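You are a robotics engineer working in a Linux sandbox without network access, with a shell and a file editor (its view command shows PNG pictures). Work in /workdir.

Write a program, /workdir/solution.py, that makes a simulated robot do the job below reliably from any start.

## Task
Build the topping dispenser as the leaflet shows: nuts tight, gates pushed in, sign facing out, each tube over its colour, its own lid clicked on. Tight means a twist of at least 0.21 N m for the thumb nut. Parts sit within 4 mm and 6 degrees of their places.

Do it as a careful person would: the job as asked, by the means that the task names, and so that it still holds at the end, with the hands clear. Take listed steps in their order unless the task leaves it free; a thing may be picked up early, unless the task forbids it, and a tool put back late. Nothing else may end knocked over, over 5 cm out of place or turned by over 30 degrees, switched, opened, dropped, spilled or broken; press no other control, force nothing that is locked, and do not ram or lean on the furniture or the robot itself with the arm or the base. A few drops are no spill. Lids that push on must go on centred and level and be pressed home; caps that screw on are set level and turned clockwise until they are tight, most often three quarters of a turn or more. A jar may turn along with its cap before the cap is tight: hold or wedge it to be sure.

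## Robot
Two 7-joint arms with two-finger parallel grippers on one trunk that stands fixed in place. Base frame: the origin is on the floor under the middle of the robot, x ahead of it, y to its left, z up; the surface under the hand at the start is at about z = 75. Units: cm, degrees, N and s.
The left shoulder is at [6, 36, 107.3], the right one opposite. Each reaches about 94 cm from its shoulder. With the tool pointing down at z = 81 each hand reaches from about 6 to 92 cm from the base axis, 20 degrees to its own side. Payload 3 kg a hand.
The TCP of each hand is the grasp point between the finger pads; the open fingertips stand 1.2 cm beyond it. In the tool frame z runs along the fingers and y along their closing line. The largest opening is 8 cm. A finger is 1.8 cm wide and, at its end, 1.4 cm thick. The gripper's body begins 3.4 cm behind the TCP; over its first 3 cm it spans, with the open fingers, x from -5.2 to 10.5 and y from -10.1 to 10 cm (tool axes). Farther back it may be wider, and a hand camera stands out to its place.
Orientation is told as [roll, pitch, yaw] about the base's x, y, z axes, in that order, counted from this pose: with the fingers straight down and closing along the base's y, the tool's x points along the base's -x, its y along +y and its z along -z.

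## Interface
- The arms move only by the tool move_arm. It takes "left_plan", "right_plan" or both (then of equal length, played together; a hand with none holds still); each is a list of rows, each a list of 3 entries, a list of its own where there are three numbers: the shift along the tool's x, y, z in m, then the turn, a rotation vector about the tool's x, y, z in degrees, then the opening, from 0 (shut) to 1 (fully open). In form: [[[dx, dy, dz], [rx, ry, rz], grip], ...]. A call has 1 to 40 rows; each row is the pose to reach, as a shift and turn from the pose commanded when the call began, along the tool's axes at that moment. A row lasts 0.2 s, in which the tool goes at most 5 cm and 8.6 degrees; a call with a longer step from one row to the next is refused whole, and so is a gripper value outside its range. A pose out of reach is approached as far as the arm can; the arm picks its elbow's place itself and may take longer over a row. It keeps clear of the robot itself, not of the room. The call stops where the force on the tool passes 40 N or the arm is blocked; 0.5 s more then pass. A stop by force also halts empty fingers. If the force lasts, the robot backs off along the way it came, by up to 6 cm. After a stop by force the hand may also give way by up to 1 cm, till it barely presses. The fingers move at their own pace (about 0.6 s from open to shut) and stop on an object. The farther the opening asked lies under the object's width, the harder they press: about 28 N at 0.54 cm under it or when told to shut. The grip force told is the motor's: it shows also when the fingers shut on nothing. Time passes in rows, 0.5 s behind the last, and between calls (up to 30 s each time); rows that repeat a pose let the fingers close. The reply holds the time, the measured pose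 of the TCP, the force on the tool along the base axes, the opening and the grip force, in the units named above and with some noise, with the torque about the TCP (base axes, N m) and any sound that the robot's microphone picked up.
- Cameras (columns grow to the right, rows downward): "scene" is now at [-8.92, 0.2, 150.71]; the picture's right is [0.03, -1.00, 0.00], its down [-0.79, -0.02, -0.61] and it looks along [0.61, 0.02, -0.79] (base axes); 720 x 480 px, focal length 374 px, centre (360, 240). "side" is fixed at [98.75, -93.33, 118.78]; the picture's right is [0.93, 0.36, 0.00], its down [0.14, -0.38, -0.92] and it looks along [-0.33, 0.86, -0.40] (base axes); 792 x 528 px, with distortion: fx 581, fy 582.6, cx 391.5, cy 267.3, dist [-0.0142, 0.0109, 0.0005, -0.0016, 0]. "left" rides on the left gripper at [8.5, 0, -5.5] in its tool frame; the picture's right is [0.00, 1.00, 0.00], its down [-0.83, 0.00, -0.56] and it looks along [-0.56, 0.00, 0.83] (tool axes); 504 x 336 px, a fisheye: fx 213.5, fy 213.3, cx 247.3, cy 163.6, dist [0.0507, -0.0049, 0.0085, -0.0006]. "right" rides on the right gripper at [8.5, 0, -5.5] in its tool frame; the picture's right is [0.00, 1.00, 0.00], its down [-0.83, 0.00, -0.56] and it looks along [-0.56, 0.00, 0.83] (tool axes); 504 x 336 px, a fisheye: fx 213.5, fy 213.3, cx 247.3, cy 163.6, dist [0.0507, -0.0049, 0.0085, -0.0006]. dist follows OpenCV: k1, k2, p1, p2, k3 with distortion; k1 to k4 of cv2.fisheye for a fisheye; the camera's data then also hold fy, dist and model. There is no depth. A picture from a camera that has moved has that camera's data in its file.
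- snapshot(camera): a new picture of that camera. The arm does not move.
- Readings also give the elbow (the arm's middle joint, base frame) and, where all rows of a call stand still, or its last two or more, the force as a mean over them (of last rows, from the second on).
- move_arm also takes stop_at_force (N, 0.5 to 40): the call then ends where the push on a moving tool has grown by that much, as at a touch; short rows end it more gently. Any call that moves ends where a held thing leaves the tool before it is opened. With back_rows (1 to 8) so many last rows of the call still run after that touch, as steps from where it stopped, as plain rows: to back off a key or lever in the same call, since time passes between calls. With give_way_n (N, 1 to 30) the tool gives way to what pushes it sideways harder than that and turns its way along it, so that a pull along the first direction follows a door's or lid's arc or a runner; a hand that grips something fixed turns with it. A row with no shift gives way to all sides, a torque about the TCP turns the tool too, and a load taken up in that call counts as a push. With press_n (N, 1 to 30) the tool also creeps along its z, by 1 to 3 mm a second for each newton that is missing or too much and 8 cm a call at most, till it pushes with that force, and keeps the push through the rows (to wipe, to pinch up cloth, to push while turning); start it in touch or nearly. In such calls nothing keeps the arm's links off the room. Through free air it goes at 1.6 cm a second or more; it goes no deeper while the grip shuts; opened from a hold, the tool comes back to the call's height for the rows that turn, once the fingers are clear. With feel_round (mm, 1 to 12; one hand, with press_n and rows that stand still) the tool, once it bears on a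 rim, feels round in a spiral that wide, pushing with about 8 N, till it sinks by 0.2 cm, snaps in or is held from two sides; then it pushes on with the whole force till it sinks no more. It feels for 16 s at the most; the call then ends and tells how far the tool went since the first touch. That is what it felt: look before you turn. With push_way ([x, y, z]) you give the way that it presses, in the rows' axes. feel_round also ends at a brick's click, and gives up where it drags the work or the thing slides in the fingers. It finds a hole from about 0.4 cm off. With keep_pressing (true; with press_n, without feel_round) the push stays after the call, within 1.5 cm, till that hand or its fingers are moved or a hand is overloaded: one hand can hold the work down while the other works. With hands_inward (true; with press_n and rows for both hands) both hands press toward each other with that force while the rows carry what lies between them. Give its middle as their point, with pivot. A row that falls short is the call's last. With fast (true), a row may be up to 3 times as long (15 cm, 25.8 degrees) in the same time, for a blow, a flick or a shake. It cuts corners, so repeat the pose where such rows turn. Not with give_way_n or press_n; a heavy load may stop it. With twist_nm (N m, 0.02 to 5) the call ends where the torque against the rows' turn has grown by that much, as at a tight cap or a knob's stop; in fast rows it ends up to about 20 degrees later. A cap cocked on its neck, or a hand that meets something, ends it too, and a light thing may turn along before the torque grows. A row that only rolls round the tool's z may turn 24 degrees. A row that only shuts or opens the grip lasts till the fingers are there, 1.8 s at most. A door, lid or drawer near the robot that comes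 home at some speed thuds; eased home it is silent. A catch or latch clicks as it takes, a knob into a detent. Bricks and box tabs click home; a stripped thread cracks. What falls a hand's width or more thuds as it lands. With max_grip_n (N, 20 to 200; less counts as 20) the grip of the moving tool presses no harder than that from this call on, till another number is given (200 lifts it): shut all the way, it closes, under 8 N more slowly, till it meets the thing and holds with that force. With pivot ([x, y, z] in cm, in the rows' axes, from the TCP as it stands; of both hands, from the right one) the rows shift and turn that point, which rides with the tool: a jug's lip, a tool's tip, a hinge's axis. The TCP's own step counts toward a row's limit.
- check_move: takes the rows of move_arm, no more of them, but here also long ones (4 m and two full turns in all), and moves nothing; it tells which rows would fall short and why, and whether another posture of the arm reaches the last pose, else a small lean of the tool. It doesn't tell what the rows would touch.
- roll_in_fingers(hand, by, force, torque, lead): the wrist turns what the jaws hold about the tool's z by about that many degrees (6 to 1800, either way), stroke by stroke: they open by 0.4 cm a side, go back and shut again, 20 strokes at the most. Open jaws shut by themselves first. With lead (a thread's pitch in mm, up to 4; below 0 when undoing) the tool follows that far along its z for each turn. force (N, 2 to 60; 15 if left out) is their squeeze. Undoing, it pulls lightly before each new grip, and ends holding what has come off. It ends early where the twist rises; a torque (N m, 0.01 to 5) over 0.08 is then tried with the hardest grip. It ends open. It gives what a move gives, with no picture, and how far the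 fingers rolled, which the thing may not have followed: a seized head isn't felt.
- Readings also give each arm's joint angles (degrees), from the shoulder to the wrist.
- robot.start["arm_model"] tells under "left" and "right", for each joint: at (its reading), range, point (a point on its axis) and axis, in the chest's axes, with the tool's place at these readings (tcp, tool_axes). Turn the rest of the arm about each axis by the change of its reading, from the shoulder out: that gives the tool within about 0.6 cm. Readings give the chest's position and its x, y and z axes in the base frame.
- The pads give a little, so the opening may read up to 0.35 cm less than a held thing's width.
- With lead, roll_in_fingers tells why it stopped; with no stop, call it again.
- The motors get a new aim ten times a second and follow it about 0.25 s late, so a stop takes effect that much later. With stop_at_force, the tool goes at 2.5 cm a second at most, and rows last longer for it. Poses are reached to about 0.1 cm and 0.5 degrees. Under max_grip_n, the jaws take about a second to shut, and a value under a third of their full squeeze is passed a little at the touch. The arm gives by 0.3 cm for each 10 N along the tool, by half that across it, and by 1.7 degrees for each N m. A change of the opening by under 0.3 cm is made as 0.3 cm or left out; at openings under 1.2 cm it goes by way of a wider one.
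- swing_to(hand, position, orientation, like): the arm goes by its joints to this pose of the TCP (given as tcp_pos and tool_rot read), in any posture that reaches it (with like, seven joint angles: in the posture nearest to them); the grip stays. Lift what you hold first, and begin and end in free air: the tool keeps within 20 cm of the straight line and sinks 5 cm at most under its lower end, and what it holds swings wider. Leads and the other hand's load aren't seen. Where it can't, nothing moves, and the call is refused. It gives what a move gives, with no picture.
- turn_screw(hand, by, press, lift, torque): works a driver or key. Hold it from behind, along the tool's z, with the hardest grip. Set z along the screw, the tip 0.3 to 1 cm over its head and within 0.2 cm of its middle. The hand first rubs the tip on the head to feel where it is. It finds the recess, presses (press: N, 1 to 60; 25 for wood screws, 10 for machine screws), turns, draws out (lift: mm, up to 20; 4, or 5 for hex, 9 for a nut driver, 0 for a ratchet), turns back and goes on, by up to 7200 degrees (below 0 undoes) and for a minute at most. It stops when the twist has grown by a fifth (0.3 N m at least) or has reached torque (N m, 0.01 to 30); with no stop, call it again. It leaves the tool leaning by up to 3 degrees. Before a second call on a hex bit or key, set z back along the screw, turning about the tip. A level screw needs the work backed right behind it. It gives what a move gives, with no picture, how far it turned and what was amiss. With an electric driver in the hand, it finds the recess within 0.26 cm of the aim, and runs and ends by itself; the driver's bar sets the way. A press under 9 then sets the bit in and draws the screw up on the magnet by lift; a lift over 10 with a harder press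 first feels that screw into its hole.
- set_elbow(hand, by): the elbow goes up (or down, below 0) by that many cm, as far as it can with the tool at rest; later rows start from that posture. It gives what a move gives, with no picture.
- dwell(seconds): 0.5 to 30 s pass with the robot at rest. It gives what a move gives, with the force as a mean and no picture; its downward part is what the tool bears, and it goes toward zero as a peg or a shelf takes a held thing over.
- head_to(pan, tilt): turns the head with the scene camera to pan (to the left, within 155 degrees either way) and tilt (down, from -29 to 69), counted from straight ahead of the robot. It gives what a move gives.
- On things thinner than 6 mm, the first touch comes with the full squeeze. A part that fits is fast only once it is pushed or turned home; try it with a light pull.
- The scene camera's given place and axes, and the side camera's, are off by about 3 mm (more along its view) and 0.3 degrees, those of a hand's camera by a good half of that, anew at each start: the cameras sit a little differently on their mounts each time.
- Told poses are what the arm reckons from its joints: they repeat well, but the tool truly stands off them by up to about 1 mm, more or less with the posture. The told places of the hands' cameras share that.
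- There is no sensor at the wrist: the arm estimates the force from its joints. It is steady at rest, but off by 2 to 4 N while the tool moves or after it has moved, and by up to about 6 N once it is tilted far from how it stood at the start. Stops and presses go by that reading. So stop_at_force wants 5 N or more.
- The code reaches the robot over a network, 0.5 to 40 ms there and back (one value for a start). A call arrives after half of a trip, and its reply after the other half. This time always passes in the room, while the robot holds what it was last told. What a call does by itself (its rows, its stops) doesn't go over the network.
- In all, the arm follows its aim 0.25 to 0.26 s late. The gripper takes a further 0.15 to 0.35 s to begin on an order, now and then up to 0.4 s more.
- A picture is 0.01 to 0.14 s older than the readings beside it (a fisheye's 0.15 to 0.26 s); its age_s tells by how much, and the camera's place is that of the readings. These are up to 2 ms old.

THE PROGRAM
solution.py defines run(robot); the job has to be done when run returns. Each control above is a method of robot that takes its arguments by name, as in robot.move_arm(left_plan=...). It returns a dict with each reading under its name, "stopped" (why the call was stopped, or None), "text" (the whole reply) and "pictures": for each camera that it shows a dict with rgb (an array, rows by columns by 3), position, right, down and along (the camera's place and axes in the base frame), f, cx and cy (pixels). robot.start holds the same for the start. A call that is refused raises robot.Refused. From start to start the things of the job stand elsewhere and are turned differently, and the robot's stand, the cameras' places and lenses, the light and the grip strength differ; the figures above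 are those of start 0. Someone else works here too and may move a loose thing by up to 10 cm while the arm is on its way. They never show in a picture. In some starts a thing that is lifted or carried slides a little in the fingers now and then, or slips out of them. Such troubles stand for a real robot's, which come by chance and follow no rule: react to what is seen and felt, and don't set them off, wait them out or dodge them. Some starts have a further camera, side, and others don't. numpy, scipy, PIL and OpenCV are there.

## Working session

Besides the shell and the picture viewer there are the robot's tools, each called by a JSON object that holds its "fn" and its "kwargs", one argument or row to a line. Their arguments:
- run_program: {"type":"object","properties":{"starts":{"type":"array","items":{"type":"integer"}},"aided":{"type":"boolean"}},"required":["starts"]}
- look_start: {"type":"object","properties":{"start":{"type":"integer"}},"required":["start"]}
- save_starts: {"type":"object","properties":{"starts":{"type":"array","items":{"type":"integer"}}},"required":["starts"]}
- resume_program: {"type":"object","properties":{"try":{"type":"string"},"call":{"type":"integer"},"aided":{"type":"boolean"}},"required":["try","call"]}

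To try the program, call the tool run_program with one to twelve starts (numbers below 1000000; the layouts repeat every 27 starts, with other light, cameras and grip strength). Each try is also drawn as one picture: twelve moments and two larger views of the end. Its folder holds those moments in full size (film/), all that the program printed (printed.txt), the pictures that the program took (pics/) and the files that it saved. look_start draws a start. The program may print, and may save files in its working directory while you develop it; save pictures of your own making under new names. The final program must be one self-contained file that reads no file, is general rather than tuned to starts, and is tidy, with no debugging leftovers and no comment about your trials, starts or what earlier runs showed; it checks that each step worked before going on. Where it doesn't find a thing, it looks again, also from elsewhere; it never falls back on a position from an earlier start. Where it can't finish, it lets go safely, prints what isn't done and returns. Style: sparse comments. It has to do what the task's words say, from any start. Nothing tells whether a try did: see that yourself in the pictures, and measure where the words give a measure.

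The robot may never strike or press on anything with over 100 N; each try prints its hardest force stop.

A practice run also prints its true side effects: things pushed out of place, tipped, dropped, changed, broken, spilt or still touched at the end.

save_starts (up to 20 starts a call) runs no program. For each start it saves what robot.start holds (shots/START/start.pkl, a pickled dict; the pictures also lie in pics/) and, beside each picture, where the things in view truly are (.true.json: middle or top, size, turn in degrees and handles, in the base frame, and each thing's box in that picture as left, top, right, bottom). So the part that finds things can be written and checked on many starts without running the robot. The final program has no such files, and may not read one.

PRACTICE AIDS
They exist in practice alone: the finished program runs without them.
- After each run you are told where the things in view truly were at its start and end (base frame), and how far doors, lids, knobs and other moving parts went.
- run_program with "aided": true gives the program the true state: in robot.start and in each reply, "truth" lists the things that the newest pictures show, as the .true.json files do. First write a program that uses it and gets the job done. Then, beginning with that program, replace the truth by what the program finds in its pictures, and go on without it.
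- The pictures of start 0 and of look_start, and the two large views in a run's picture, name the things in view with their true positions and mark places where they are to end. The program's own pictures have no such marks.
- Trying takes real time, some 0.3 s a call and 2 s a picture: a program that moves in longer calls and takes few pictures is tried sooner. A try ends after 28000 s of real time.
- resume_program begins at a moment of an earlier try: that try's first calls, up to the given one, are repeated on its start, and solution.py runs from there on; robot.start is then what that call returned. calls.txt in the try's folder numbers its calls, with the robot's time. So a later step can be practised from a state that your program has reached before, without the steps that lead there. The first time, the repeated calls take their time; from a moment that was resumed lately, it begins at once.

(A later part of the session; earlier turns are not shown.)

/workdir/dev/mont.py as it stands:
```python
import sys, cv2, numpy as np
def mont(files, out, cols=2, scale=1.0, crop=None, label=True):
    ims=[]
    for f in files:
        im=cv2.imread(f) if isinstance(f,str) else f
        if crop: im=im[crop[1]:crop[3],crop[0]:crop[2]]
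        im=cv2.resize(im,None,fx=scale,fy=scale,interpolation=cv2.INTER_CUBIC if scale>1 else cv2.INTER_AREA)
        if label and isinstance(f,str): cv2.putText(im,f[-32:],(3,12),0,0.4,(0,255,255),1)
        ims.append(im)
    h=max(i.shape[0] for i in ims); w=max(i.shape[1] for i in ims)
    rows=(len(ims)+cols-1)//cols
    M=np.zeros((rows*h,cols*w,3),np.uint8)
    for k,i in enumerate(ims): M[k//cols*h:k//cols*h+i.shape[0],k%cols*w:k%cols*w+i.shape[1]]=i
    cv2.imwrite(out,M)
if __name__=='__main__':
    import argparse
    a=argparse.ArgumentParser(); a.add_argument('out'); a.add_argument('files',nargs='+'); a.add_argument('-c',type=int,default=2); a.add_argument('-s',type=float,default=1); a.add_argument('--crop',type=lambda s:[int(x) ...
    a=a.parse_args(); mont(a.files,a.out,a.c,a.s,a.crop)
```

```bash
cd /workdir && cat dev/lib.py dev/harness.py dev/ed.py; cat dev/x_drop.py
```

```text
import os; os.environ.update(OPENBLAS_NUM_THREADS="1")
import sys,glob,json,time; sys.path.insert(0,'/workdir/dev')
from cam import load
from mont import mont
for _f in sorted(glob.glob('/workdir/src/[0-9]*.py')): exec(compile(open(_f).read(),_f,'exec'))
exec(open('/workdir/dev/harness.py').read())
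NAMES={'dispenser stand':STAND,'crumb tray':TRAY,'dispenser bridge':BRIDGE,'topping sign':SIGN,'topping cup':CUP,'valve body':VALVE,'slide gate':GATE,'chocolate chip tube':TUBE,'sprinkle tube':TUBE,'pistachio tube':TUBE}
def truth(s):
    th=[]
    for f in sorted(glob.glob(f'/workdir/shots/{s}/pics/*.true.json')):
        for t in json.load(open(f))['things']:
            if not any(u['name']==t['name'] and u.get('centre')==t.get('centre') for u in th): th.append(t)
    return th
MOUNT=shift(8.5,0,-5.5)@turn(y=-34.2)@turn(z=90)
def fview(f,gap=8.):
    p=load(f); told=np.eye(4); told[:3]=np.column_stack([p[k] for k in("right","down","along","position")])
    m=shift(*([-.11,-.03,.03] if 'left' in f else [.04,.02,.06]))@MOUNT
    v=View(p,told@inverse(m),m,gap); v.name=f; return v
def sviews(s):
    vs=[fview(f) for f in sorted(glob.glob(f'/workdir/runs/008_start{s}/pics/*t.png')+glob.glob(f'/workdir/runs/01[01]_start{s}/pics/*t.png')) if '000_' not in f]
    for h in('left','right'):
        own=[v for v in vs if h in v.name]; align_with_fingertips(own); g=np.median([v.grey for v in own],0)
        for v in own: v.grey=g
    return vs
SS=(0,1,2,4,5,9,12,14,18,21,23,26)
def bench(s): return undump(pickle.load(open(f'/workdir/benches/{s}.pkl','rb')))
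COL={'stand':(0,0,0),'crumb tray':(150,150,150),'bridge':(60,150,200),'cup':(200,200,200),'thumb nut':(40,40,40),'valve body':(200,120,80),'slide gate':(0,120,255),'tube':(160,60,160),'brown lid':(30,60,100),'pink lid':(180,130,255),'green lid':(40,170,40),'rack':(110,190,220),'leaflet':(215,235,215),'easel':(190,215,190),'table':(240,240,240),'wall':(100,100,100)}
def plot(b,title='',k=3.6,ghosts=()):
    c=b.table.pose[:2,3]; W,H=int(128*k),int(86*k); im=np.full((H,W,3),255,'u1')
    px=lambda p:np.round(np.stack([W/2-(p[...,1]-c[1])*k,H/2-(p[...,0]-c[0])*k],-1)).astype('i4')
    for t in [b.table,b.wall]+b.every(EASEL_FOOT)+[t for t in b.things if t.kind is not EASEL_FOOT]:
        for h in t.kind.shape.hulls: cv2.fillConvexPoly(im,cv2.convexHull(px(apply(t.pose,h))),COL.get(t.kind.name,(0,0,220)))
        if t.kind is STAND: cv2.line(im,*map(tuple,px(apply(t.pose,[(-9,-5,0),(9,-5,0)])).tolist()),(255,255,255),1)
    for t in ghosts: cv2.polylines(im,[cv2.convexHull(px(apply(t.pose,t.kind.shape.hulls[0])))],True,(0,0,255))
    for y in(-36,36): cv2.circle(im,tuple(px(np.array([6,y])).tolist()),int(80*k),(255,180,180))
    cv2.putText(im,str(title),(20,18),0,.6,(0,0,255),2); return im
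class FakeRobot:
    Refused=KeyError
    def __init__(s): s.start=pickle.load(open('/workdir/shots/0/start.pkl','rb'))
def offline(b):
    rig=Rig(FakeRobot()); rig.bench=b
    for h in rig.hands: rig.reply[h.name+'_tcp_pos']=h.rest[:3,3].tolist(); rig.reply[h.name+'_tool_rot']=[0,0,0]
    return rig,Planner(rig)
def records(run):
    d=glob.glob(f'/workdir/runs/{run}')[0]; out={}
    with open(d+'/views.pkl','rb') as f:
        while True:
            try: r=pickle.load(f)
            except EOFError: break
            r['dir']=d; out[r['call']]=r
    return out
def unpickled(f):
    with open(f,'rb') as f:
        while True:
            try: yield pickle.load(f)
            except EOFError: return
@lru_cache(3)
def _jpgs(f): return dict(unpickled(f))
def rview(r):
    p=dict(_jpgs(r['dir']+'/jpg_%02d.pkl'%(r['call']//100))[r['call']]); p['rgb']=cv2.imdecode(np.frombuffer(p['jpg'],'u1'),1)[...,::-1]
    v=View(p,r['tool'],r['mount'],r['gap'],r['grey']); v.truth=p['truth']
    return v,(undump(r['things']) if r['things'] else None)
def grid(v,pose,axis,at,a0,a1,b0,b1,s,gamma=1.,tick=1.):
    i,j={'z':(0,1),'y':(0,2),'x':(1,2)}[axis]; a,b=np.meshgrid(np.arange(a0,a1,1/s),np.arange(b1,b0,-1/s)); Q=np.full(a.shape+(3,),float(at)); Q[...,i]=a; Q[...,j]=b
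    im=cv2.remap(v.rgb[...,::-1].copy(),v.project(apply(pose,Q)).astype('f4'),None,cv2.INTER_CUBIC); im=(255*np.clip(im/255,0,1)**gamma).astype('u1')
    A,B=[np.arange(np.ceil(l/tick)*tick,h,tick) for l,h in((a0,a1),(b0,b1))]
    for a in A:
        for b in B: cv2.circle(im,(int(round((a-a0)*s)),int(round((b1-b)*s))),1,(0,0,255),-1)
        cv2.putText(im,'%g'%a,(int((a-a0)*s)-4,10),0,0.35,(0,0,255))
    for b in B: cv2.putText(im,'%g'%b,(0,int((b1-b)*s)+3),0,0.35,(0,0,255))
    return im
def builder(f):
    b=Builder(FakeRobot()); st=pickle.load(open('/workdir/runs/'+f+'.pkl','rb')); restore(b,st)
    for h in b.rig.hands: b.rig.reply.update({h.name+'_tcp_pos':h.rest[:3,3].tolist(),h.name+'_tool_rot':[0,0,0],h.name+'_joint angles':h.posture(h.rest)[0]})
    b.rig.reply.update(st.get('reply',{})); return b
def why(S,n=6):
    """best near-misses of a site"""
    rig=S.rig; out=[]
    for p,g,h in itertools.product(PITCHES,S.grips,rig.hands):
        for y in g.yaws if g.pitches[0]<=p<=g.pitches[1] else ():
            for sy in S.turns:
                t=sy@tool_on_part(g,y,p)
                if lean_of(t)>S.most_lean+3 or h.slack(t)<-3: continue
                own=h.balls(t,g.width+g.play); r=rig.rooms(own,S.things); o=rig.other(h); ap=rig.rooms(np.vstack([coarse(own)+(0,0,z,0) for z in range(0,26,3)]),rig.bench.tall)
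                m={'slack':h.slack(t)-.4,'slack12':h.slack(raised(t,12))-.4,'table':over_table(own)-.1,'self':rig.rooms(own,[S.part])[0]-.1,S.things[r.argmin()].kind.name:r.min()-.35,'arms':rig.arms_apart({h:raised(t,12),o:o.rest})-3,'app_'+rig.bench.tall[ap.argmin()].kind.name:ap.min()-.2}
                out.append((-sum(min(v,0) for v in m.values()),'%s %s y%d p%d lean%.0f yaw%.0f '%(h.name,np.round(g.centre,1),y,p,lean_of(t),yaw_of(t))+' '.join('%s%.1f'%kv for kv in m.items() if kv[1]<0)))
    print(S.part.kind.name,P(S.part.pose),sum(o[0]==0 for o in out),'open'); [print('  ',o[1]) for o in sorted(out)[:n]]


# ---- practice harness
import sys, time, pickle, traceback
cv2.setNumThreads(1)
np.set_printoptions(suppress=True, linewidth=200, precision=2)
KINDS = {k.name: k for k in list(globals().values()) + LIDS if isinstance(k, Kind)}
_S = dict(file=None, t0=time.time(), calls=0, pics=0, quiet=False)
def log(*a):
    if _S['quiet']: return
    text = ' '.join('%.2f' % x if isinstance(x, (float, np.floating)) else str(x) for x in a)
    if _S['file'] is None: print(text)
    else: print('[%d %ds]' % (_S['calls'], time.time() - _S['t0']), text, file=_S['file'], flush=True)
def P(pose): return '(%.2f %.2f %.2f|%.1f t%.1f)' % (*pose[:3, 3], yaw_of(pose), tilt_of(pose))
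def dump(bench):
    if _S['file']:
        pickle.dump([(t.kind.name, t.pose, t.score, t.flavour) for t in [bench.table, bench.wall] + bench.things], open('bench_%04d.pkl' % _S['calls'], 'wb'))
def undump(rows):
    b = Bench.__new__(Bench); b.table, b.wall, *b.things = [Thing(KINDS[r[0]], np.array(r[1]), *r[2:4]) for r in rows]; rim = b.table.surface()[:, :2]; b.area = rim.min(0) - 2, rim.max(0) + 2; return b
def overlay(v, things, s=2, box=None, gamma=.8):
    im = cv2.resize(np.clip(255 * (v.rgb[..., ::-1] / 255) ** gamma, 0, 255).astype('u1'), None, fx=s, fy=s, interpolation=cv2.INTER_CUBIC)
    v = copy.copy(v); v.carried = []
    for t in things:
        m = Matches(v, t.kind.shape, t.pose, 4, [(u.kind.shape, u.pose) for u in things if u is not t])
        tr = m.trust() / m.weight
        for p, w in zip(m.pixels, tr): cv2.circle(im, tuple(np.round((p + .5) * s - .5).astype(int).tolist()), 1 if s > 1 else 0, (0, 255, 0) if w > .4 else (0, 0, 255), -1)
    return im if box is None else im[box[1] * s:box[3] * s, box[0] * s:box[2] * s]
_call, _look = Rig.call, Rig.look
def _flush(rig):
    last = _S.pop('view', None)
    if last and _S['file']:
        n, v, hand, gap = last
        with open('views.pkl', 'ab') as f:
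            pickle.dump(dict(call=n, pic=_S['pics'], hand=hand.name, tool=v.tool, mount=inverse(v.tool) @ v.pose, gap=gap, grey=v.grey,
                things=[(t.kind.name, t.pose, t.score, t.flavour) for t in [rig.bench.table, rig.bench.wall] + rig.bench.things] if rig.bench else None), f)
class _TimeUp(BaseException): pass
def _logged(self, control, **a):
    _flush(self)
    if _S['file'] and time.time() - _S['t0'] > globals().get('TIME_CAP', 6200): raise _TimeUp()
    r = _call(self, control, **a); _S['calls'] += 1
    if control == 'snapshot' and _S['file']:
        p = r['pictures'][a['camera']]; p = dict({k: p[k] for k in ('f', 'fy', 'cx', 'cy', 'dist')}, jpg=cv2.imencode('.jpg', np.asarray(p['rgb'])[..., ::-1], [cv2.IMWRITE_JPEG_QUALITY, 96, cv2.IMWRITE_JPEG_SAMPLING_FACTOR, cv2.IMWRITE_JPEG_SAMPLING_FACTOR_444])[1].tobytes(), truth=r.get('truth'))
        with open('jpg_%02d.pkl' % (_S['calls'] // 100), 'ab') as f: pickle.dump((_S['calls'], p), f)
    extra = [l for l in r['text'].split('\n') if l and not l.startswith(('left_', 'right_', 'chest', 'head', 'clock'))]
    opts = {k: v for k, v in a.items() if not k.endswith('_plan')}
    if control != 'snapshot' and (r['stopped'] or opts):
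        h = a.get('hand') or ('left' if 'left_plan' in a else 'right')
        log('   ', control, {k: np.round(v, 2).tolist() if isinstance(v, (list, float)) else v for k, v in opts.items()}, h, self.reply[h + '_tcp_pos'], 'F', self.reply[h + '_contact_force'], 'T', self.reply[h + '_ft_torque'], 'gap', self.reply[h + '_finger_gap'], ' | '.join(extra)[:400])
    elif any('sound' in l.lower() or 'heard' in l.lower() for l in extra): log('   ', control, ' | '.join(extra)[:300])
    return r
def _looked(self, hand):
    v = _look(self, hand); _S['rig'] = self; _S['pics'] += 1; _S['view'] = (_S['calls'], v, hand, hand.gap); return v
Rig.call, Rig.look = _logged, _looked
_run = run
def run(robot):
    _S['file'] = open('log.txt', 'w'); _S['t0'] = time.time(); _S['calls'] = _S['pics'] = 0
    st = globals().get('RESUME')
    if st:
        _S['calls'] = st['calls']; fake = dict(right=[1, 0, 0], down=[0, 1, 0], along=[0, 0, 1], position=[0, 0, 0])
        robot.start.update(pictures=dict(left=fake, right=fake), arm_model=dict(left=st['hands'][0][3], right=st['hands'][1][3]))
    try: (globals().get('practice') or _run)(robot)
    except _TimeUp: log('TIME UP'); print('practice time cap reached')
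    except Exception: log(traceback.format_exc()); print(traceback.format_exc()[-250:])
    if 'rig' in _S: _flush(_S['rig'])
    log('end; cpu', time.process_time())

def _state(b):
    T = [b.bench.table, b.bench.wall] + b.bench.things
    return dict(step=_S['step'], calls=_S['calls'], reply={k: v for k, v in b.rig.reply.items() if k.startswith(('left_', 'right_', 'chest'))}, things=[(t.kind.name, t.pose, t.score, t.flavour, T.index(t.parent) if t.parent else None) for t in T], area=b.bench.area,
        fitted={(k.name, p): T.index(t) for (k, p), t in b.fitted.items()}, hands=[(h.mount, h.grey, h.opening, h.model) for h in b.rig.hands],
        rest={k: v for k, v in vars(b).items() if isinstance(v, np.ndarray)})
def restore(b, st):
    b.bench = b.rig.bench = undump(st['things']); b.bench.area = st['area']; b.planner = Planner(b.rig)
    T = [b.bench.table, b.bench.wall] + b.bench.things
    for t, r in zip(T, st['things']): t.parent = T[r[4]] if r[4] else None
    b.fitted = {(KINDS[k], p): T[i] for (k, p), i in st['fitted'].items()}
    for h, r in zip(b.rig.hands, st['hands']): h.mount, h.grey, h.opening, h.model = r
    vars(b).update(st['rest']); b.planner.holder_home = st['rest'].get('holder_home')
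def skip(b, name):
    _S['step'] = _S.get('step', -1) + 1
    st = globals().get('RESUME')
    if st and _S['step'] < st['step'] or _S['step'] > globals().get('LAST', 99) + 1 or _S['step'] in globals().get('SKIP', ()): return True
    if st and _S['step'] == st['step']: restore(b, st)
    log('STEP', _S['step'], name)
    b.holder_home = b.planner and b.planner.holder_home
    if b.bench: pickle.dump(_state(b), open('state_%02d.pkl' % _S['step'], 'wb'))
    return _S['step'] > globals().get('LAST', 99)
def ed(p,*pairs):
    p='/workdir/'+p if '/' in p else __import__('glob').glob(f'/workdir/src/{p}*.py')[0]; s=open(p).read()
    for a,b in zip(pairs[::2],pairs[1::2]):
        assert s.count(a)>=1,(p,a); s=s.replace(a,b)
    open(p,'w').write(s)
def cut(p,a,b,new=''):
    p=__import__('glob').glob(f'/workdir/src/{p}*.py')[0]; s=open(p).read(); i=s.index(a); j=s.index(b,i+1) if b else len(s)
    open(p,'w').write(s[:i]+new+s[j:])

# practice only: lets go of carried parts on purpose, to exercise the recovery
_play, _travel, _persist = Rig.play, Rig.travel, Builder.persist
_D = dict(done=[], armed=False, rng=None)
ATTEMPTS = 5
def _dtravel(self, hand, goal, opening=None):
    if _D['rng'] is None: _D['rng'] = np.random.default_rng(int(abs(self.robot.start['left_tcp_pos'][1] * 100) + hand.grey[0] * 1000) + globals().get('SALT', 0))
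    if hand.load and hand.load not in _D['done'] and apart(hand.pose, goal)[0] > 8:
        _D['done'].append(hand.load); _D['armed'] = _D['rng'].random() < 0.7
    try: return _travel(self, hand, goal, opening)
    finally: _D['armed'] = False
def _dplay(self, paths, **o):
    if _D['armed']:
        _D['armed'] = False; (hand, path), = paths.items(); k = int(_D['rng'].integers(0, min(max(len(path) - 3, 1), 11)))
        plan = self.plans({hand: path[:k + 5]})
        for row in plan[hand.name + '_plan'][k:]: row[2] = min((hand.gap + 1.5) / 8, 1.)
        self.call('move_arm', **plan); at = path[min(k + 1, len(path) - 1)] @ hand.hold
        log('DROP', hand.load.kind.name, k, P(at))
        return _play(self, {hand: [hand.pose] * 3}, max_grip_n=GENTLE)
    return _play(self, paths, **o)
def _dpersist(self, step):
    globals()["ATTEMPTS"] = 14 if getattr(step, "__name__", "") == "place_stand" else 5
    try: return _persist(self, step)
    except Exception as e:
        log('GAVEUP', e)
        for t in set(self.rig.lost):
            if t.kind in SMALL and t in self.bench.things: t.parent = self.bench.wall
        self.rig.lost.clear(); self.withdraw()
        if self.planner is None: raise
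_fit = Builder.fit
def _dfit(self, kind, place, parent, *a, **o):
    if (parent is STAND or parent in self.fitted) and ((kind, place) in self.fitted or any(not t.parent for t in self.bench.every(kind))): _fit(self, kind, place, parent, *a, **o)
Rig.play, Rig.travel, Builder.persist, Builder.fit = _dplay, _dtravel, _dpersist, _dfit
```

```bash
cd /workdir && cat src/30_view.py
```

```text
# ---------------------------------------------------------------- pictures and edge fitting

PLAN_FOCAL, PLAN_HALF = 170, 290
COLOURS = ("grey", "black", "filled", "orange", "wood", *FLAVOURS)
FILLINGS = {"black": 1, "pink": 1, "green": 1, "wood": 0.5}  # a tube's wall mirrors what it stands on


def ramp(value, zero, one):
    return np.clip((value - zero) / (one - zero), 0, 1)


def likeness(colour, tone):
    """How well tones (logarithms of RGB over the table's grey) match a named colour."""
    red, green, blue = tone[..., 0], tone[..., 1], tone[..., 2]
    redness, yellowness, light = red - green, (red + green) / 2 - blue, (red + green + blue) / 3
    hue, chroma = np.degrees(np.arctan2(yellowness, redness)), np.hypot(redness, yellowness)
    if colour == "grey":
        return ramp(chroma, 0.34, 0.22) * ramp(light, -1.1, -0.6)
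    if colour == "black":
        return ramp(chroma, 0.3, 0.18) * ramp(light, -0.15, -0.55)
    if colour == "filled":
        return np.max([share * likeness(name, tone) for name, share in FILLINGS.items()], axis=0)
    low, high, least = {"pink": (-25, 20, 0.25), "brown": (25, 65, 0.12), "orange": (40, 75, 0.65),
                        "wood": (55, 88, 0.28), "green": (98, 170, 0.25)}[colour]
    match = ramp(hue, low - 10, low) * ramp(hue, high + 10, high) * ramp(chroma, 0.55 * least, least)
    if colour == "orange":
        return match * ramp(redness, 0.25, 0.36)
    return match * ramp(light, -0.1, -0.45) if colour == "brown" else match


def fingertip_edges():
    """The sharp edges of the open hand's black pads, in the tool frame."""
    ends = [((0.88, 4.15, 1.0), (0.88, 4.7, 1.0)), ((0.88, 4.917, 0.9), (0.88, 4.933, -0.35)),
            ((0.6, 4.771, -0.55), (-0.7, 4.765, -0.55)), ((-0.88, 4.1, -0.48), (-0.88, 4.6, -0.48))]
    return np.vstack([segment(*np.array(pair) * (1, side, 1), 0.1) for side in SIDES for pair in ends])


PADS = Shape([], [fingertip_edges()], step=0.2)


@lru_cache(maxsize=None)
def hand_outline(gap):
    solids = [Box(span(2.6), span(10.3), (-10, -3.2))]
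    for side in SIDES:
        solids += [Box(span(1.1), (side * (gap / 2 - 0.1), side * (gap / 2 + 1.6)), (-1, 1.35)),
                   Box(span(1.3), (side * gap / 2, side * (gap / 2 + 2.6)), (-3.4, -0.3))]
    return Shape(solids)


def outlines(things, *ignored):
    return [(thing.kind.shape, thing.pose) for thing in things if thing not in ignored]


class View:
    """A picture from a hand's fisheye camera."""

    def __init__(self, picture, tool, mount, gap, grey=None):
        self.tool, self.pose, self.hand = tool, tool @ mount, hand_outline(round(gap, 1))
        self.focal = np.array([picture["f"], picture["fy"]], np.float32)
        self.middle = np.array([picture["cx"], picture["cy"]], np.float32)
        self.lens = np.array([*picture["dist"][::-1], 1], np.float32)
        self.rgb = cv2.GaussianBlur(np.asarray(picture["rgb"], np.float32), (0, 0), 0.6)
        self.grey = np.median(self.rgb[:200, 80:-80], axis=(0, 1)) if grey is None else grey
        self.carried, self.claims, self.doubt = [], None, 0

    def without(self, things):
        """A copy for searching, in which the edges of known things and the leaflet's print count for little."""
        view, claims = copy.copy(self), np.zeros(self.rgb.shape, np.float32)
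        for thing in sorted(things, key=lambda each: each.kind not in (LEAFLET, EASEL_FOOT)):
            if thing.kind in (LEAFLET, EASEL_FOOT):
                cv2.fillConvexPoly(claims, cv2.convexHull(self.project(thing.surface(300)).astype(np.int32)), (0, 0, 0.35))
            match = Matches(self, thing.kind.shape, thing.pose, 2, outlines(things, thing))
            ends = match.pixels[:, None] + (match.normals[:, ::-1] * (2, -2))[:, None] * [[-1], [1]]
            for line, normal in zip(np.round(ends).astype(int).tolist(), match.normals.tolist()):
                cv2.line(claims, *line, (*normal, 0), 2)
        view.claims, view.doubt = claims, 2
        vars(view).pop("plan", None)
        return view

    def novelty(self, pixels, normals=None):
        """How much of the edges at some pixels is not accounted for."""
        if self.claims is None:
            return 1
        claims = cv2.remap(self.claims, pixels.astype(np.float32), None, cv2.INTER_NEAREST)
        alike = np.linalg.norm(claims[..., :2], axis=2) if normals is None else np.abs((claims[..., :2] * normals).sum(2))
        return 1 - np.maximum(ramp(alike, 0.8, 0.92), claims[..., 2])

    def in_tool_frame(self):
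        view = copy.copy(self)
        view.tool, view.pose, view.carried = np.eye(4), inverse(self.tool) @ self.pose, []
        return view

    def remount(self, correction):
        self.pose = self.pose @ correction
        vars(self).pop("plan", None)

    @property
    def eye(self):
        return self.pose[:3, 3]

    def pixels(self, local):
        off_axis = np.hypot(local[..., 0], local[..., 1]) + 1e-6
        angle = np.minimum(np.arctan2(off_axis, local[..., 2]), 1.6)
        scale = angle * np.polyval(self.lens, angle * angle) / off_axis
        return local[..., :2] * scale[..., None] * self.focal + self.middle

    def project(self, points):
        return self.pixels(apply(inverse(self.pose), points))

    def covers(self, pixels, border=3):
        height, width = self.rgb.shape[:2]
        offset = (pixels - self.middle) / self.focal
        return ((pixels[..., 0] > border) & (pixels[..., 0] < width - 1 - border) & (pixels[..., 1] > border)
                & (pixels[..., 1] < height - 1 - border)
                & (np.hypot(offset[..., 0], offset[..., 1]) < 1.15 - border / self.focal[0]))

    def unhidden(self, points, blockers):
        keep = np.ones(len(points), bool)
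        for shape, pose in [(self.hand, self.tool), *self.carried, *blockers]:
            way, offset = points - self.eye, apply(pose, shape.centre) - self.eye
            nearest = way * np.clip(way @ offset / (way ** 2).sum(1), 0, 1)[:, None]
            close = keep & (np.linalg.norm(nearest - offset, axis=1) < shape.radius)
            if close.any():
                keep[close] = ~shape.hides(apply(inverse(pose), points[close]), apply(inverse(pose), self.eye))
        return keep

    def sees(self, points, blockers):
        return self.covers(self.project(points)) & self.unhidden(points, blockers)

    def tones(self, pixels):
        rgb = cv2.remap(self.rgb, pixels.astype(np.float32), None, cv2.INTER_LINEAR)
        return np.log((rgb + 12) / (self.grey + 12))

    def plan_mask(self, things):
        mask = np.ones((2 * PLAN_HALF, 2 * PLAN_HALF), np.uint8)
        for thing in things:
            for corners in thing.kind.shape.hulls:
                rays = apply(thing.pose, corners) - self.eye
                pixels = rays[:, 1::-1] / np.maximum(-rays[:, 2:], 1) * PLAN_FOCAL + PLAN_HALF
                cv2.fillConvexPoly(mask, cv2.convexHull(np.round(pixels).astype(np.int32)), 0)
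        return cv2.erode(mask, None, iterations=2)

    @cached_property
    def plan(self):
        """The picture's colours and edges as if the camera had looked straight down, weighted by steepness."""
        marks = (np.arange(2 * PLAN_HALF, dtype=np.float32) - PLAN_HALF) / PLAN_FOCAL
        rays = np.stack(np.broadcast_arrays(marks[:, None], marks, np.float32(-1)), -1)
        pixels = self.pixels(rays @ self.pose[:3, :3].astype(np.float32))
        few = rays[2::4, 2::4]
        hidden = ~self.unhidden(self.eye + 30 * few.reshape(-1, 3), [])
        hidden = cv2.dilate(hidden.reshape(few.shape[:2]).astype(np.uint8), None).repeat(4, 0).repeat(4, 1)
        weight, tones = (self.covers(pixels) & (hidden == 0)) / (rays ** 2).sum(-1) ** 2, self.tones(pixels)
        layers = {colour: (likeness(colour, tones) * weight * 255 + 0.5).astype(np.uint8) for colour in COLOURS}
        along_x, along_y = [cv2.Scharr(tones, -1, k, 1 - k) / 32 for k in (0, 1)]
        doubled = np.dstack([(along_y ** 2 - along_x ** 2).mean(2), (-2 * along_x * along_y).mean(2)])
        doubled *= (255 * weight * self.novelty(pixels) / (np.linalg.norm(doubled, axis=2) + 0.02 ** 2))[..., None]
        return dict(layers, weight=(255 * weight + 0.5).astype(np.uint8), edges=np.round(doubled).astype(np.int16))


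class Matches:
    """The image edges that lie near the visible edges of a shape."""

    def __init__(self, view, shape, pose, reach, blockers=()):
        edges = PADS.lines[0] if shape is PADS else shape.outline(apply(inverse(pose), view.eye))
        points = apply(pose, edges[:, :3])
        pixels = view.project(points)
        along = view.project(apply(pose, edges[:, :3] + 0.02 * edges[:, 3:6])) - pixels
        length = np.linalg.norm(along, axis=1) + 1e-9
        keep = view.covers(pixels, reach + 2)
        keep &= length > 0.3 * 0.02 * view.focal[0] / np.linalg.norm(points - view.eye, axis=1)
        if shape is not PADS:
            keep[keep] = view.unhidden(points[keep], blockers)
        self.view, self.edges, self.pixels = view, edges[keep], pixels[keep]
        along = along[keep] / length[keep, None]
        self.normals = along[:, ::-1] * [1, -1]
        self.weight = np.minimum(1, length[keep] / 0.02 * shape.step / 4)
        if view.doubt and 0 < len(self.weight) < 900:  # edges that fall on one another count once
            self.weight /= np.maximum(np.exp(-cdist(self.pixels, self.pixels, "sqeuclidean") / 4) @ self.weight, 1)
        self.offsets = self.gains = self.merits = np.zeros((0, 2 + reach // 3))
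        if keep.any():
            self._scan(along, reach)

    def _scan(self, along, reach):
        steps = np.arange(-reach - 1, reach + 1.01, 0.5)
        grid = self.pixels[:, None] + steps[:, None] * self.normals[:, None]
        profile = np.mean([cv2.remap(self.view.rgb, (grid + side * along[:, None]).astype(np.float32), None,
                                     cv2.INTER_CUBIC) for side in (-1.2, 0, 1.2)], axis=0)
        slope = np.sqrt(((profile[:, 2:] - profile[:, :-2]) ** 2).mean(2))
        left, mid, right = slope[:, :-2], slope[:, 1:-1], slope[:, 2:]
        peak = (mid > left) & (mid >= right)
        offsets = steps[2:-2] + np.where(peak, 0.25 * (left - right) / (left - 2 * mid + right - 1e-9), 0)
        power = np.where(peak, mid / (1.5 + 0.015 * profile[:, 2:-2].mean(2)), 0) ** 2
        gains = self.weight[:, None] * power / (power + 1 + 0.1 * cv2.dilate(power, np.ones((1, 13), np.uint8)))
        gains *= self.view.novelty(grid[:, 2:-2], self.normals[:, None])
        strongest = np.argsort(-power, axis=1)[:, :self.offsets.shape[1]]
        self.offsets, self.gains, self.merits = [np.take_along_axis(values, strongest, 1)
                                                 for values in (offsets, gains, gains * (power / 25) ** 0.3)]

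    def across(self, pixels):
        return ((pixels - self.pixels) * self.normals).sum(1)

    def trust(self, moved=0.0, width=1.0):
        return (self.gains * np.exp(-0.5 * ((self.offsets.T - moved).T / width) ** 2)).max(1)


def settle(matches, moved, sigma, prior, widths, starts=1, scatter=1.0):
    """Robust least squares, from some starts, for the change that puts model edges on image edges.

    moved(change) gives the edge points' movements across their edges, one array for each Matches.
    """
    free = np.flatnonzero(sigma)
    base = np.concatenate(moved(0 * sigma))
    jacobian = np.column_stack([(np.concatenate(moved(0.01 * sigma * np.eye(len(sigma))[k])) - base) / 0.01
                                for k in free])
    offsets = np.concatenate([match.offsets for match in matches]) - base[:, None]
    merits = 0.5 * np.concatenate([match.merits for match in matches])
    if starts > 1 and len(base) > 300:
        jacobian, offsets, merits = [thinned(rows, 300) for rows in (jacobian, offsets, merits * len(base) / 300)]
    centre, rows = prior[free] / sigma[free], np.arange(len(offsets))
    changes = np.random.default_rng(0).normal(0, scatter, (starts, len(free))) * np.linspace(0, 1, starts)[:, None] ** 0.5
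    for width in np.repeat(widths, 3):
        misses = (offsets / width).astype(np.float32) - (changes @ jacobian.T / width).astype(np.float32)[..., None]
        pulls = merits.astype(np.float32) * np.exp(-0.5 * np.minimum(misses ** 2, 50))
        trust, target = pulls.max(2), offsets[rows, pulls.argmax(2)]
        scores = trust.sum(1) - (changes - centre) ** 2 @ np.full(len(free), 0.5)
        weighted = trust[:, None] * jacobian.T
        changes = np.linalg.solve(weighted @ jacobian + np.eye(len(free)),
                                  weighted @ target[..., None] + centre[:, None])[..., 0]
    change = 0 * sigma
    change[free] = changes[scores.argmax()] * sigma[free]
    return change


def agreement(matches):
    expected = sum(match.weight.sum() + match.view.doubt for match in matches) + 3
    return sum(match.trust().sum() for match in matches) / expected


def fit(shape, guess, views, sigma, blockers=(), reach=6, about=(0, 0, 0), starts=1, own_axes=False):
    """Refines a pose by its edges, turning it about one of its points. Also gives the share of the edges found."""
    pose = guess = guess @ shift(*about)
    back, axes = inverse(shift(*about)), np.kron(np.eye(2), guess[:3, :3] if own_axes else np.eye(3))
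    rounds = (reach, [3, 2, 1.2][:2 + (starts > 1)], starts, 1), (6, [1.8, 1.2, 0.9], 1 + starts // 6, 0.2), (4, [1, 0.7], 1, 0)
    for search, *options in rounds:
        matches = [Matches(view, shape, pose @ back, search, blockers) for view in views]

        def moved(change):
            return [match.across(match.view.project(apply(nudged(pose, axes @ change) @ back, match.edges[:, :3])))
                    for match in matches]

        pose = nudged(pose, axes @ settle(matches, moved, np.array(sigma, float), difference(pose, guess) @ axes, *options))
    return pose @ back, agreement([Matches(view, shape, pose @ back, 4, blockers) for view in views])


def align_with_fingertips(views):
    """Shifts the camera of some open-handed views so that the fingertips appear where they are."""
    matches = [Matches(view.in_tool_frame(), PADS, np.eye(4), 16) for view in views]

    def trust(error):
        return sum(match.trust(match.across(match.view.project(match.edges[:, :3] + error)), 1.2).sum()
                   for match in matches)

    marks = spread(-0.6, 0.6, 0.06)
    error = np.array(max(itertools.product((-0.2, 0, 0.2), marks, marks), key=trust))
    for view in views:
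        view.remount(shift(*-error @ matches[0].view.pose[:3, :3]))


def calibrate(cameras, things):
    """Corrects cameras, each a list of open-handed views, so that they agree on the things and the fingertips."""
    sigma = np.array([[0.1, 0.1, 0.15, 0.2, 0.2, 0.2]] * len(cameras) + [[0.2, 0.2, 0, 0, 0, 1]] * len(things))
    for widths in ([2.5, 1.8], [1.4, 1], [0.8]):
        sightings = []
        for c, views in enumerate(cameras):
            sightings += [(c, c, Matches(view, PADS, view.tool, 5)) for view in views[:6]]
            for t, thing in enumerate(things, len(cameras)):
                blockers = [(other.kind.shape, other.pose) for other in things if other is not thing]
                sightings += [(c, t, Matches(view, thing.kind.shape, thing.pose, 5, blockers)) for view in views
                              if np.linalg.norm(view.eye - thing.centre) < 50 and tilt_of(thing.pose) < 1
                              and thing.kind.shape.radius < 19]

        def moved(change):
            changes, result = change.reshape(-1, 6), []
            for c, t, match in sightings:
                pixels = match.pixels
                if changes[[c, t]].any():
                    place = match.view.tool if t == c else nudged(things[t - len(cameras)].pose, changes[t])
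                    camera = match.view.pose @ nudged(np.eye(4), changes[c])
                    pixels = match.view.pixels(apply(inverse(camera) @ place, match.edges[:, :3]))
                result.append(match.across(pixels))
            return result

        best = settle([match for _, _, match in sightings], moved, sigma.ravel(), 0 * sigma.ravel(), widths)
        for views, change in zip(cameras, best.reshape(-1, 6)):
            for view in views:
                view.remount(nudged(np.eye(4), change))
        for thing, change in zip(things, best.reshape(-1, 6)[len(cameras):]):
            thing.pose = nudged(thing.pose, change)
```

```bash
cd /workdir && grep -n -E "STEP (9|10|11|12) |take valve|refit valve|gripped|hold |seated|short" runs/047_start159/log.txt | sed -n '/STEP 9/,/STEP 12/p' | cut -c1-200 | head -70; nproc; free -g | head -2
```

```text
288:[342 1277s] STEP 9 valve body
289:[342 1280s]  take valve body (65.47 53.08 75.00|-85.8 t0.0) left Grip(centre=(0, 0, 3.7), width=5.0, yaws=(0,), cost=-3, play=1.6, pitches=(-180, 180), rough=False, slant=(0, 0, 0)) lean 0 -2.09
292:[345 1289s]   refit valve body (62.08 61.02 75.00|-172.3 t0.0) [ 0.08  0.    0.    0.    0.   89.4 ] 0.49
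293:[345 1289s]   refit valve body (65.55 53.11 75.00|-86.1 t0.0) [ 0.08  0.03  0.    0.    0.   -0.34] 0.64
296:[347 1292s]   refit valve body (62.06 61.06 75.00|-83.5 t0.0) [-0.02  0.04  0.    0.    0.   88.83] 0.49
297:[347 1293s]   refit valve body (65.53 53.12 75.00|-86.0 t0.0) [-0.02  0.01  0.    0.    0.    0.13] 0.60
302:[354 1300s]   gripped 4.97 18.0 [-1.7 -2.3 -0.6] [ 0.02  0.02  0.01 -0.01  0.1  -0.02]
304:[358 1323s]   hold [-0.01  0.  ] 0.61 gap 4.97
306:[360 1327s]   hold [-0.01  0.  ] 0.61 gap 4.97
310:[363 1341s]   short 0.02
312:[366 1346s]   seated [-0.   -0.13 -0.03 -0.55 -0.03 -0.02] 0.65
313:[366 1346s] STEP 10 valve body
314:[366 1347s]  take valve body (84.13 56.32 75.00|-110.5 t0.0) left Grip(centre=(0, 0, 3.7), width=5.0, yaws=(0,), cost=-3, play=1.6, pitches=(-180, 180), rough=False, slant=(0, 0, 0)) lean 10 -0.95
320:[371 1355s]   refit valve body (84.23 56.33 75.00|-109.5 t0.0) [0.1  0.01 0.   0.   0.   1.  ] 0.63
322:[373 1358s]   refit valve body (84.21 56.33 75.00|-109.1 t0.0) [-0.02  0.01  0.    0.    0.    0.38] 0.59
327:[378 1364s]   gripped 5.00 18.2 [-0.5 -2.1 -0.4] [-0.05  0.02 -0.04  0.   -0.   -0.11]
331:[383 1386s]   hold [-0.06  0.  ] 0.62 gap 5.00
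333:[385 1391s]   hold [-0. -0.] 0.63 gap 5.00
337:[388 1403s]   short -0.03
339:[391 1409s]   seated [ 0.01 -0.01 -0.04 -0.65  0.   -0.6 ] 0.54
340:[391 1409s] STEP 11 valve body
341:[391 1410s]  take valve body (62.06 61.06 75.00|-83.5 t0.0) left Grip(centre=(0, 0, 3.7), width=5.0, yaws=(0,), cost=-3, play=1.6, pitches=(-180, 180), rough=False, slant=(0, 0, 0)) lean 10 -0.53
345:[396 1420s]   refit valve body (62.05 61.07 75.00|-77.6 t0.0) [-0.01  0.01  0.    0.    0.    5.9 ] 0.53
347:[398 1423s]   refit valve body (62.07 61.10 75.00|-78.7 t0.0) [ 0.02  0.03  0.    0.    0.   -1.09] 0.49
353:[408 1431s]   gripped 4.94 18.4 [-0.2 -2.1  0.2] [ 0.01 -0.04  0.04 -0.02  0.1   0.11]
357:[413 1460s]   hold [-0.01  0.01] 0.45 gap 4.94
359:[415 1464s]   hold [-0.    0.01] 0.47 gap 4.94
363:[418 1483s]   short 0.37
367:[422 1500s]   seated [ 0.04 -0.01  0.38 -0.81 -0.42 -1.64] 0.53
368:[422 1500s] STEP 12 slide gate
2
               total        used        free      shared  buff/cache   available
Mem:               3           0           3           0           0           3
```

```bash
cd /workdir && sed -n 1,125p src/10_geometry.py
```

```text
"""Builds the topping dispenser in the leaflet's order. Lengths in cm, angles in degrees."""
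import contextlib
import copy
import heapq
import itertools
import time
from collections import Counter
from dataclasses import dataclass, replace
from functools import cached_property, lru_cache, partial

import cv2
import numpy as np
from scipy.spatial.distance import cdist
from scipy.spatial.transform import Rotation

TABLE_Z = 75.0
UP = np.array([0.0, 0.0, 1.0])


class Trouble(Exception):
    """A step did not work as planned."""


# ---------------------------------------------------------------- poses and solids

def shift(x=0.0, y=0.0, z=0.0):
    pose = np.eye(4)
    pose[:3, 3] = x, y, z
    return pose


def turn(x=0.0, y=0.0, z=0.0):
    pose = np.eye(4)
    pose[:3, :3] = cv2.Rodrigues(np.radians([x, y, z], dtype=float))[0]
    return pose


def inverse(pose):
    result = np.eye(4)
    result[:3, :3] = pose[:3, :3].T
    result[:3, 3] = -pose[:3, 3] @ pose[:3, :3]
    return result


def apply(pose, points):
    return np.asarray(points) @ pose[:3, :3].T + pose[:3, 3]


def unit(vector):
    return vector / (np.linalg.norm(vector) + 1e-12)


def raised(pose, height):
    return shift(z=height) @ pose


def rotvec(rotation):
    return Rotation.from_matrix(rotation[:3, :3]).as_rotvec(degrees=True)


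def nudged(pose, change):
    """Shifts a pose and turns it about its own origin, both in base axes."""
    result = turn(*change[3:]) @ pose
    result[:3, 3] = pose[:3, 3] + change[:3]
    return result


def difference(start, end):
    return np.r_[end[:3, 3] - start[:3, 3], rotvec(end @ inverse(start))]


def apart(start, end):
    change = difference(start, end)
    return np.linalg.norm(change[:3]), np.linalg.norm(change[3:])


def between(start, end, step, turn_step, long_way=False):
    change = difference(start, end)
    if long_way:
        change[3:] -= 360 * unit(change[3:])
    count = max(1, int(np.ceil(max(np.linalg.norm(change[:3]) / step, np.linalg.norm(change[3:]) / turn_step))))
    return [nudged(start, change * k / count) for k in range(1, count + 1)]


def through(poses, step, turn_step):
    legs = [pair for pair in zip(poses, poses[1:]) if max(apart(*pair)) > 0.01]
    return [pose for leg in legs for pose in between(*leg, step, turn_step)]


def yaw_of(pose):
    return np.degrees(np.arctan2(pose[1, 0], pose[0, 0]))


def tilt_of(pose):
    return np.degrees(np.arccos(max(-1, min(pose[2, 2], 1))))


def tilt_axis(pose):
    """The axis of its own about which a pose is tilted."""
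    return unit(np.cross(pose[2, :3], UP) + (1e-4, 0, 0))


def wrapped(angle, period=360):
    return (angle + period / 2) % period - period / 2


def spread(low, high, step):
    return np.linspace(low, high, max(int(np.ceil((high - low) / step - 0.013)), 1) + 1)


def midpoints(low, high, step):
    marks = spread(low, high, step)
    return (marks[1:] + marks[:-1]) / 2


def thinned(rows, count):
    return rows[np.linspace(0, len(rows) - 1, min(count, len(rows))).astype(int)]


def segment(start, end, step):
    start, end = np.asarray(start, float), np.asarray(end, float)
    length = np.linalg.norm(end - start)
    points = start + midpoints(0, length, step)[:, None] * (end - start) / length
    return np.hstack([points, np.tile((end - start) / length, (len(points), 1))])
```

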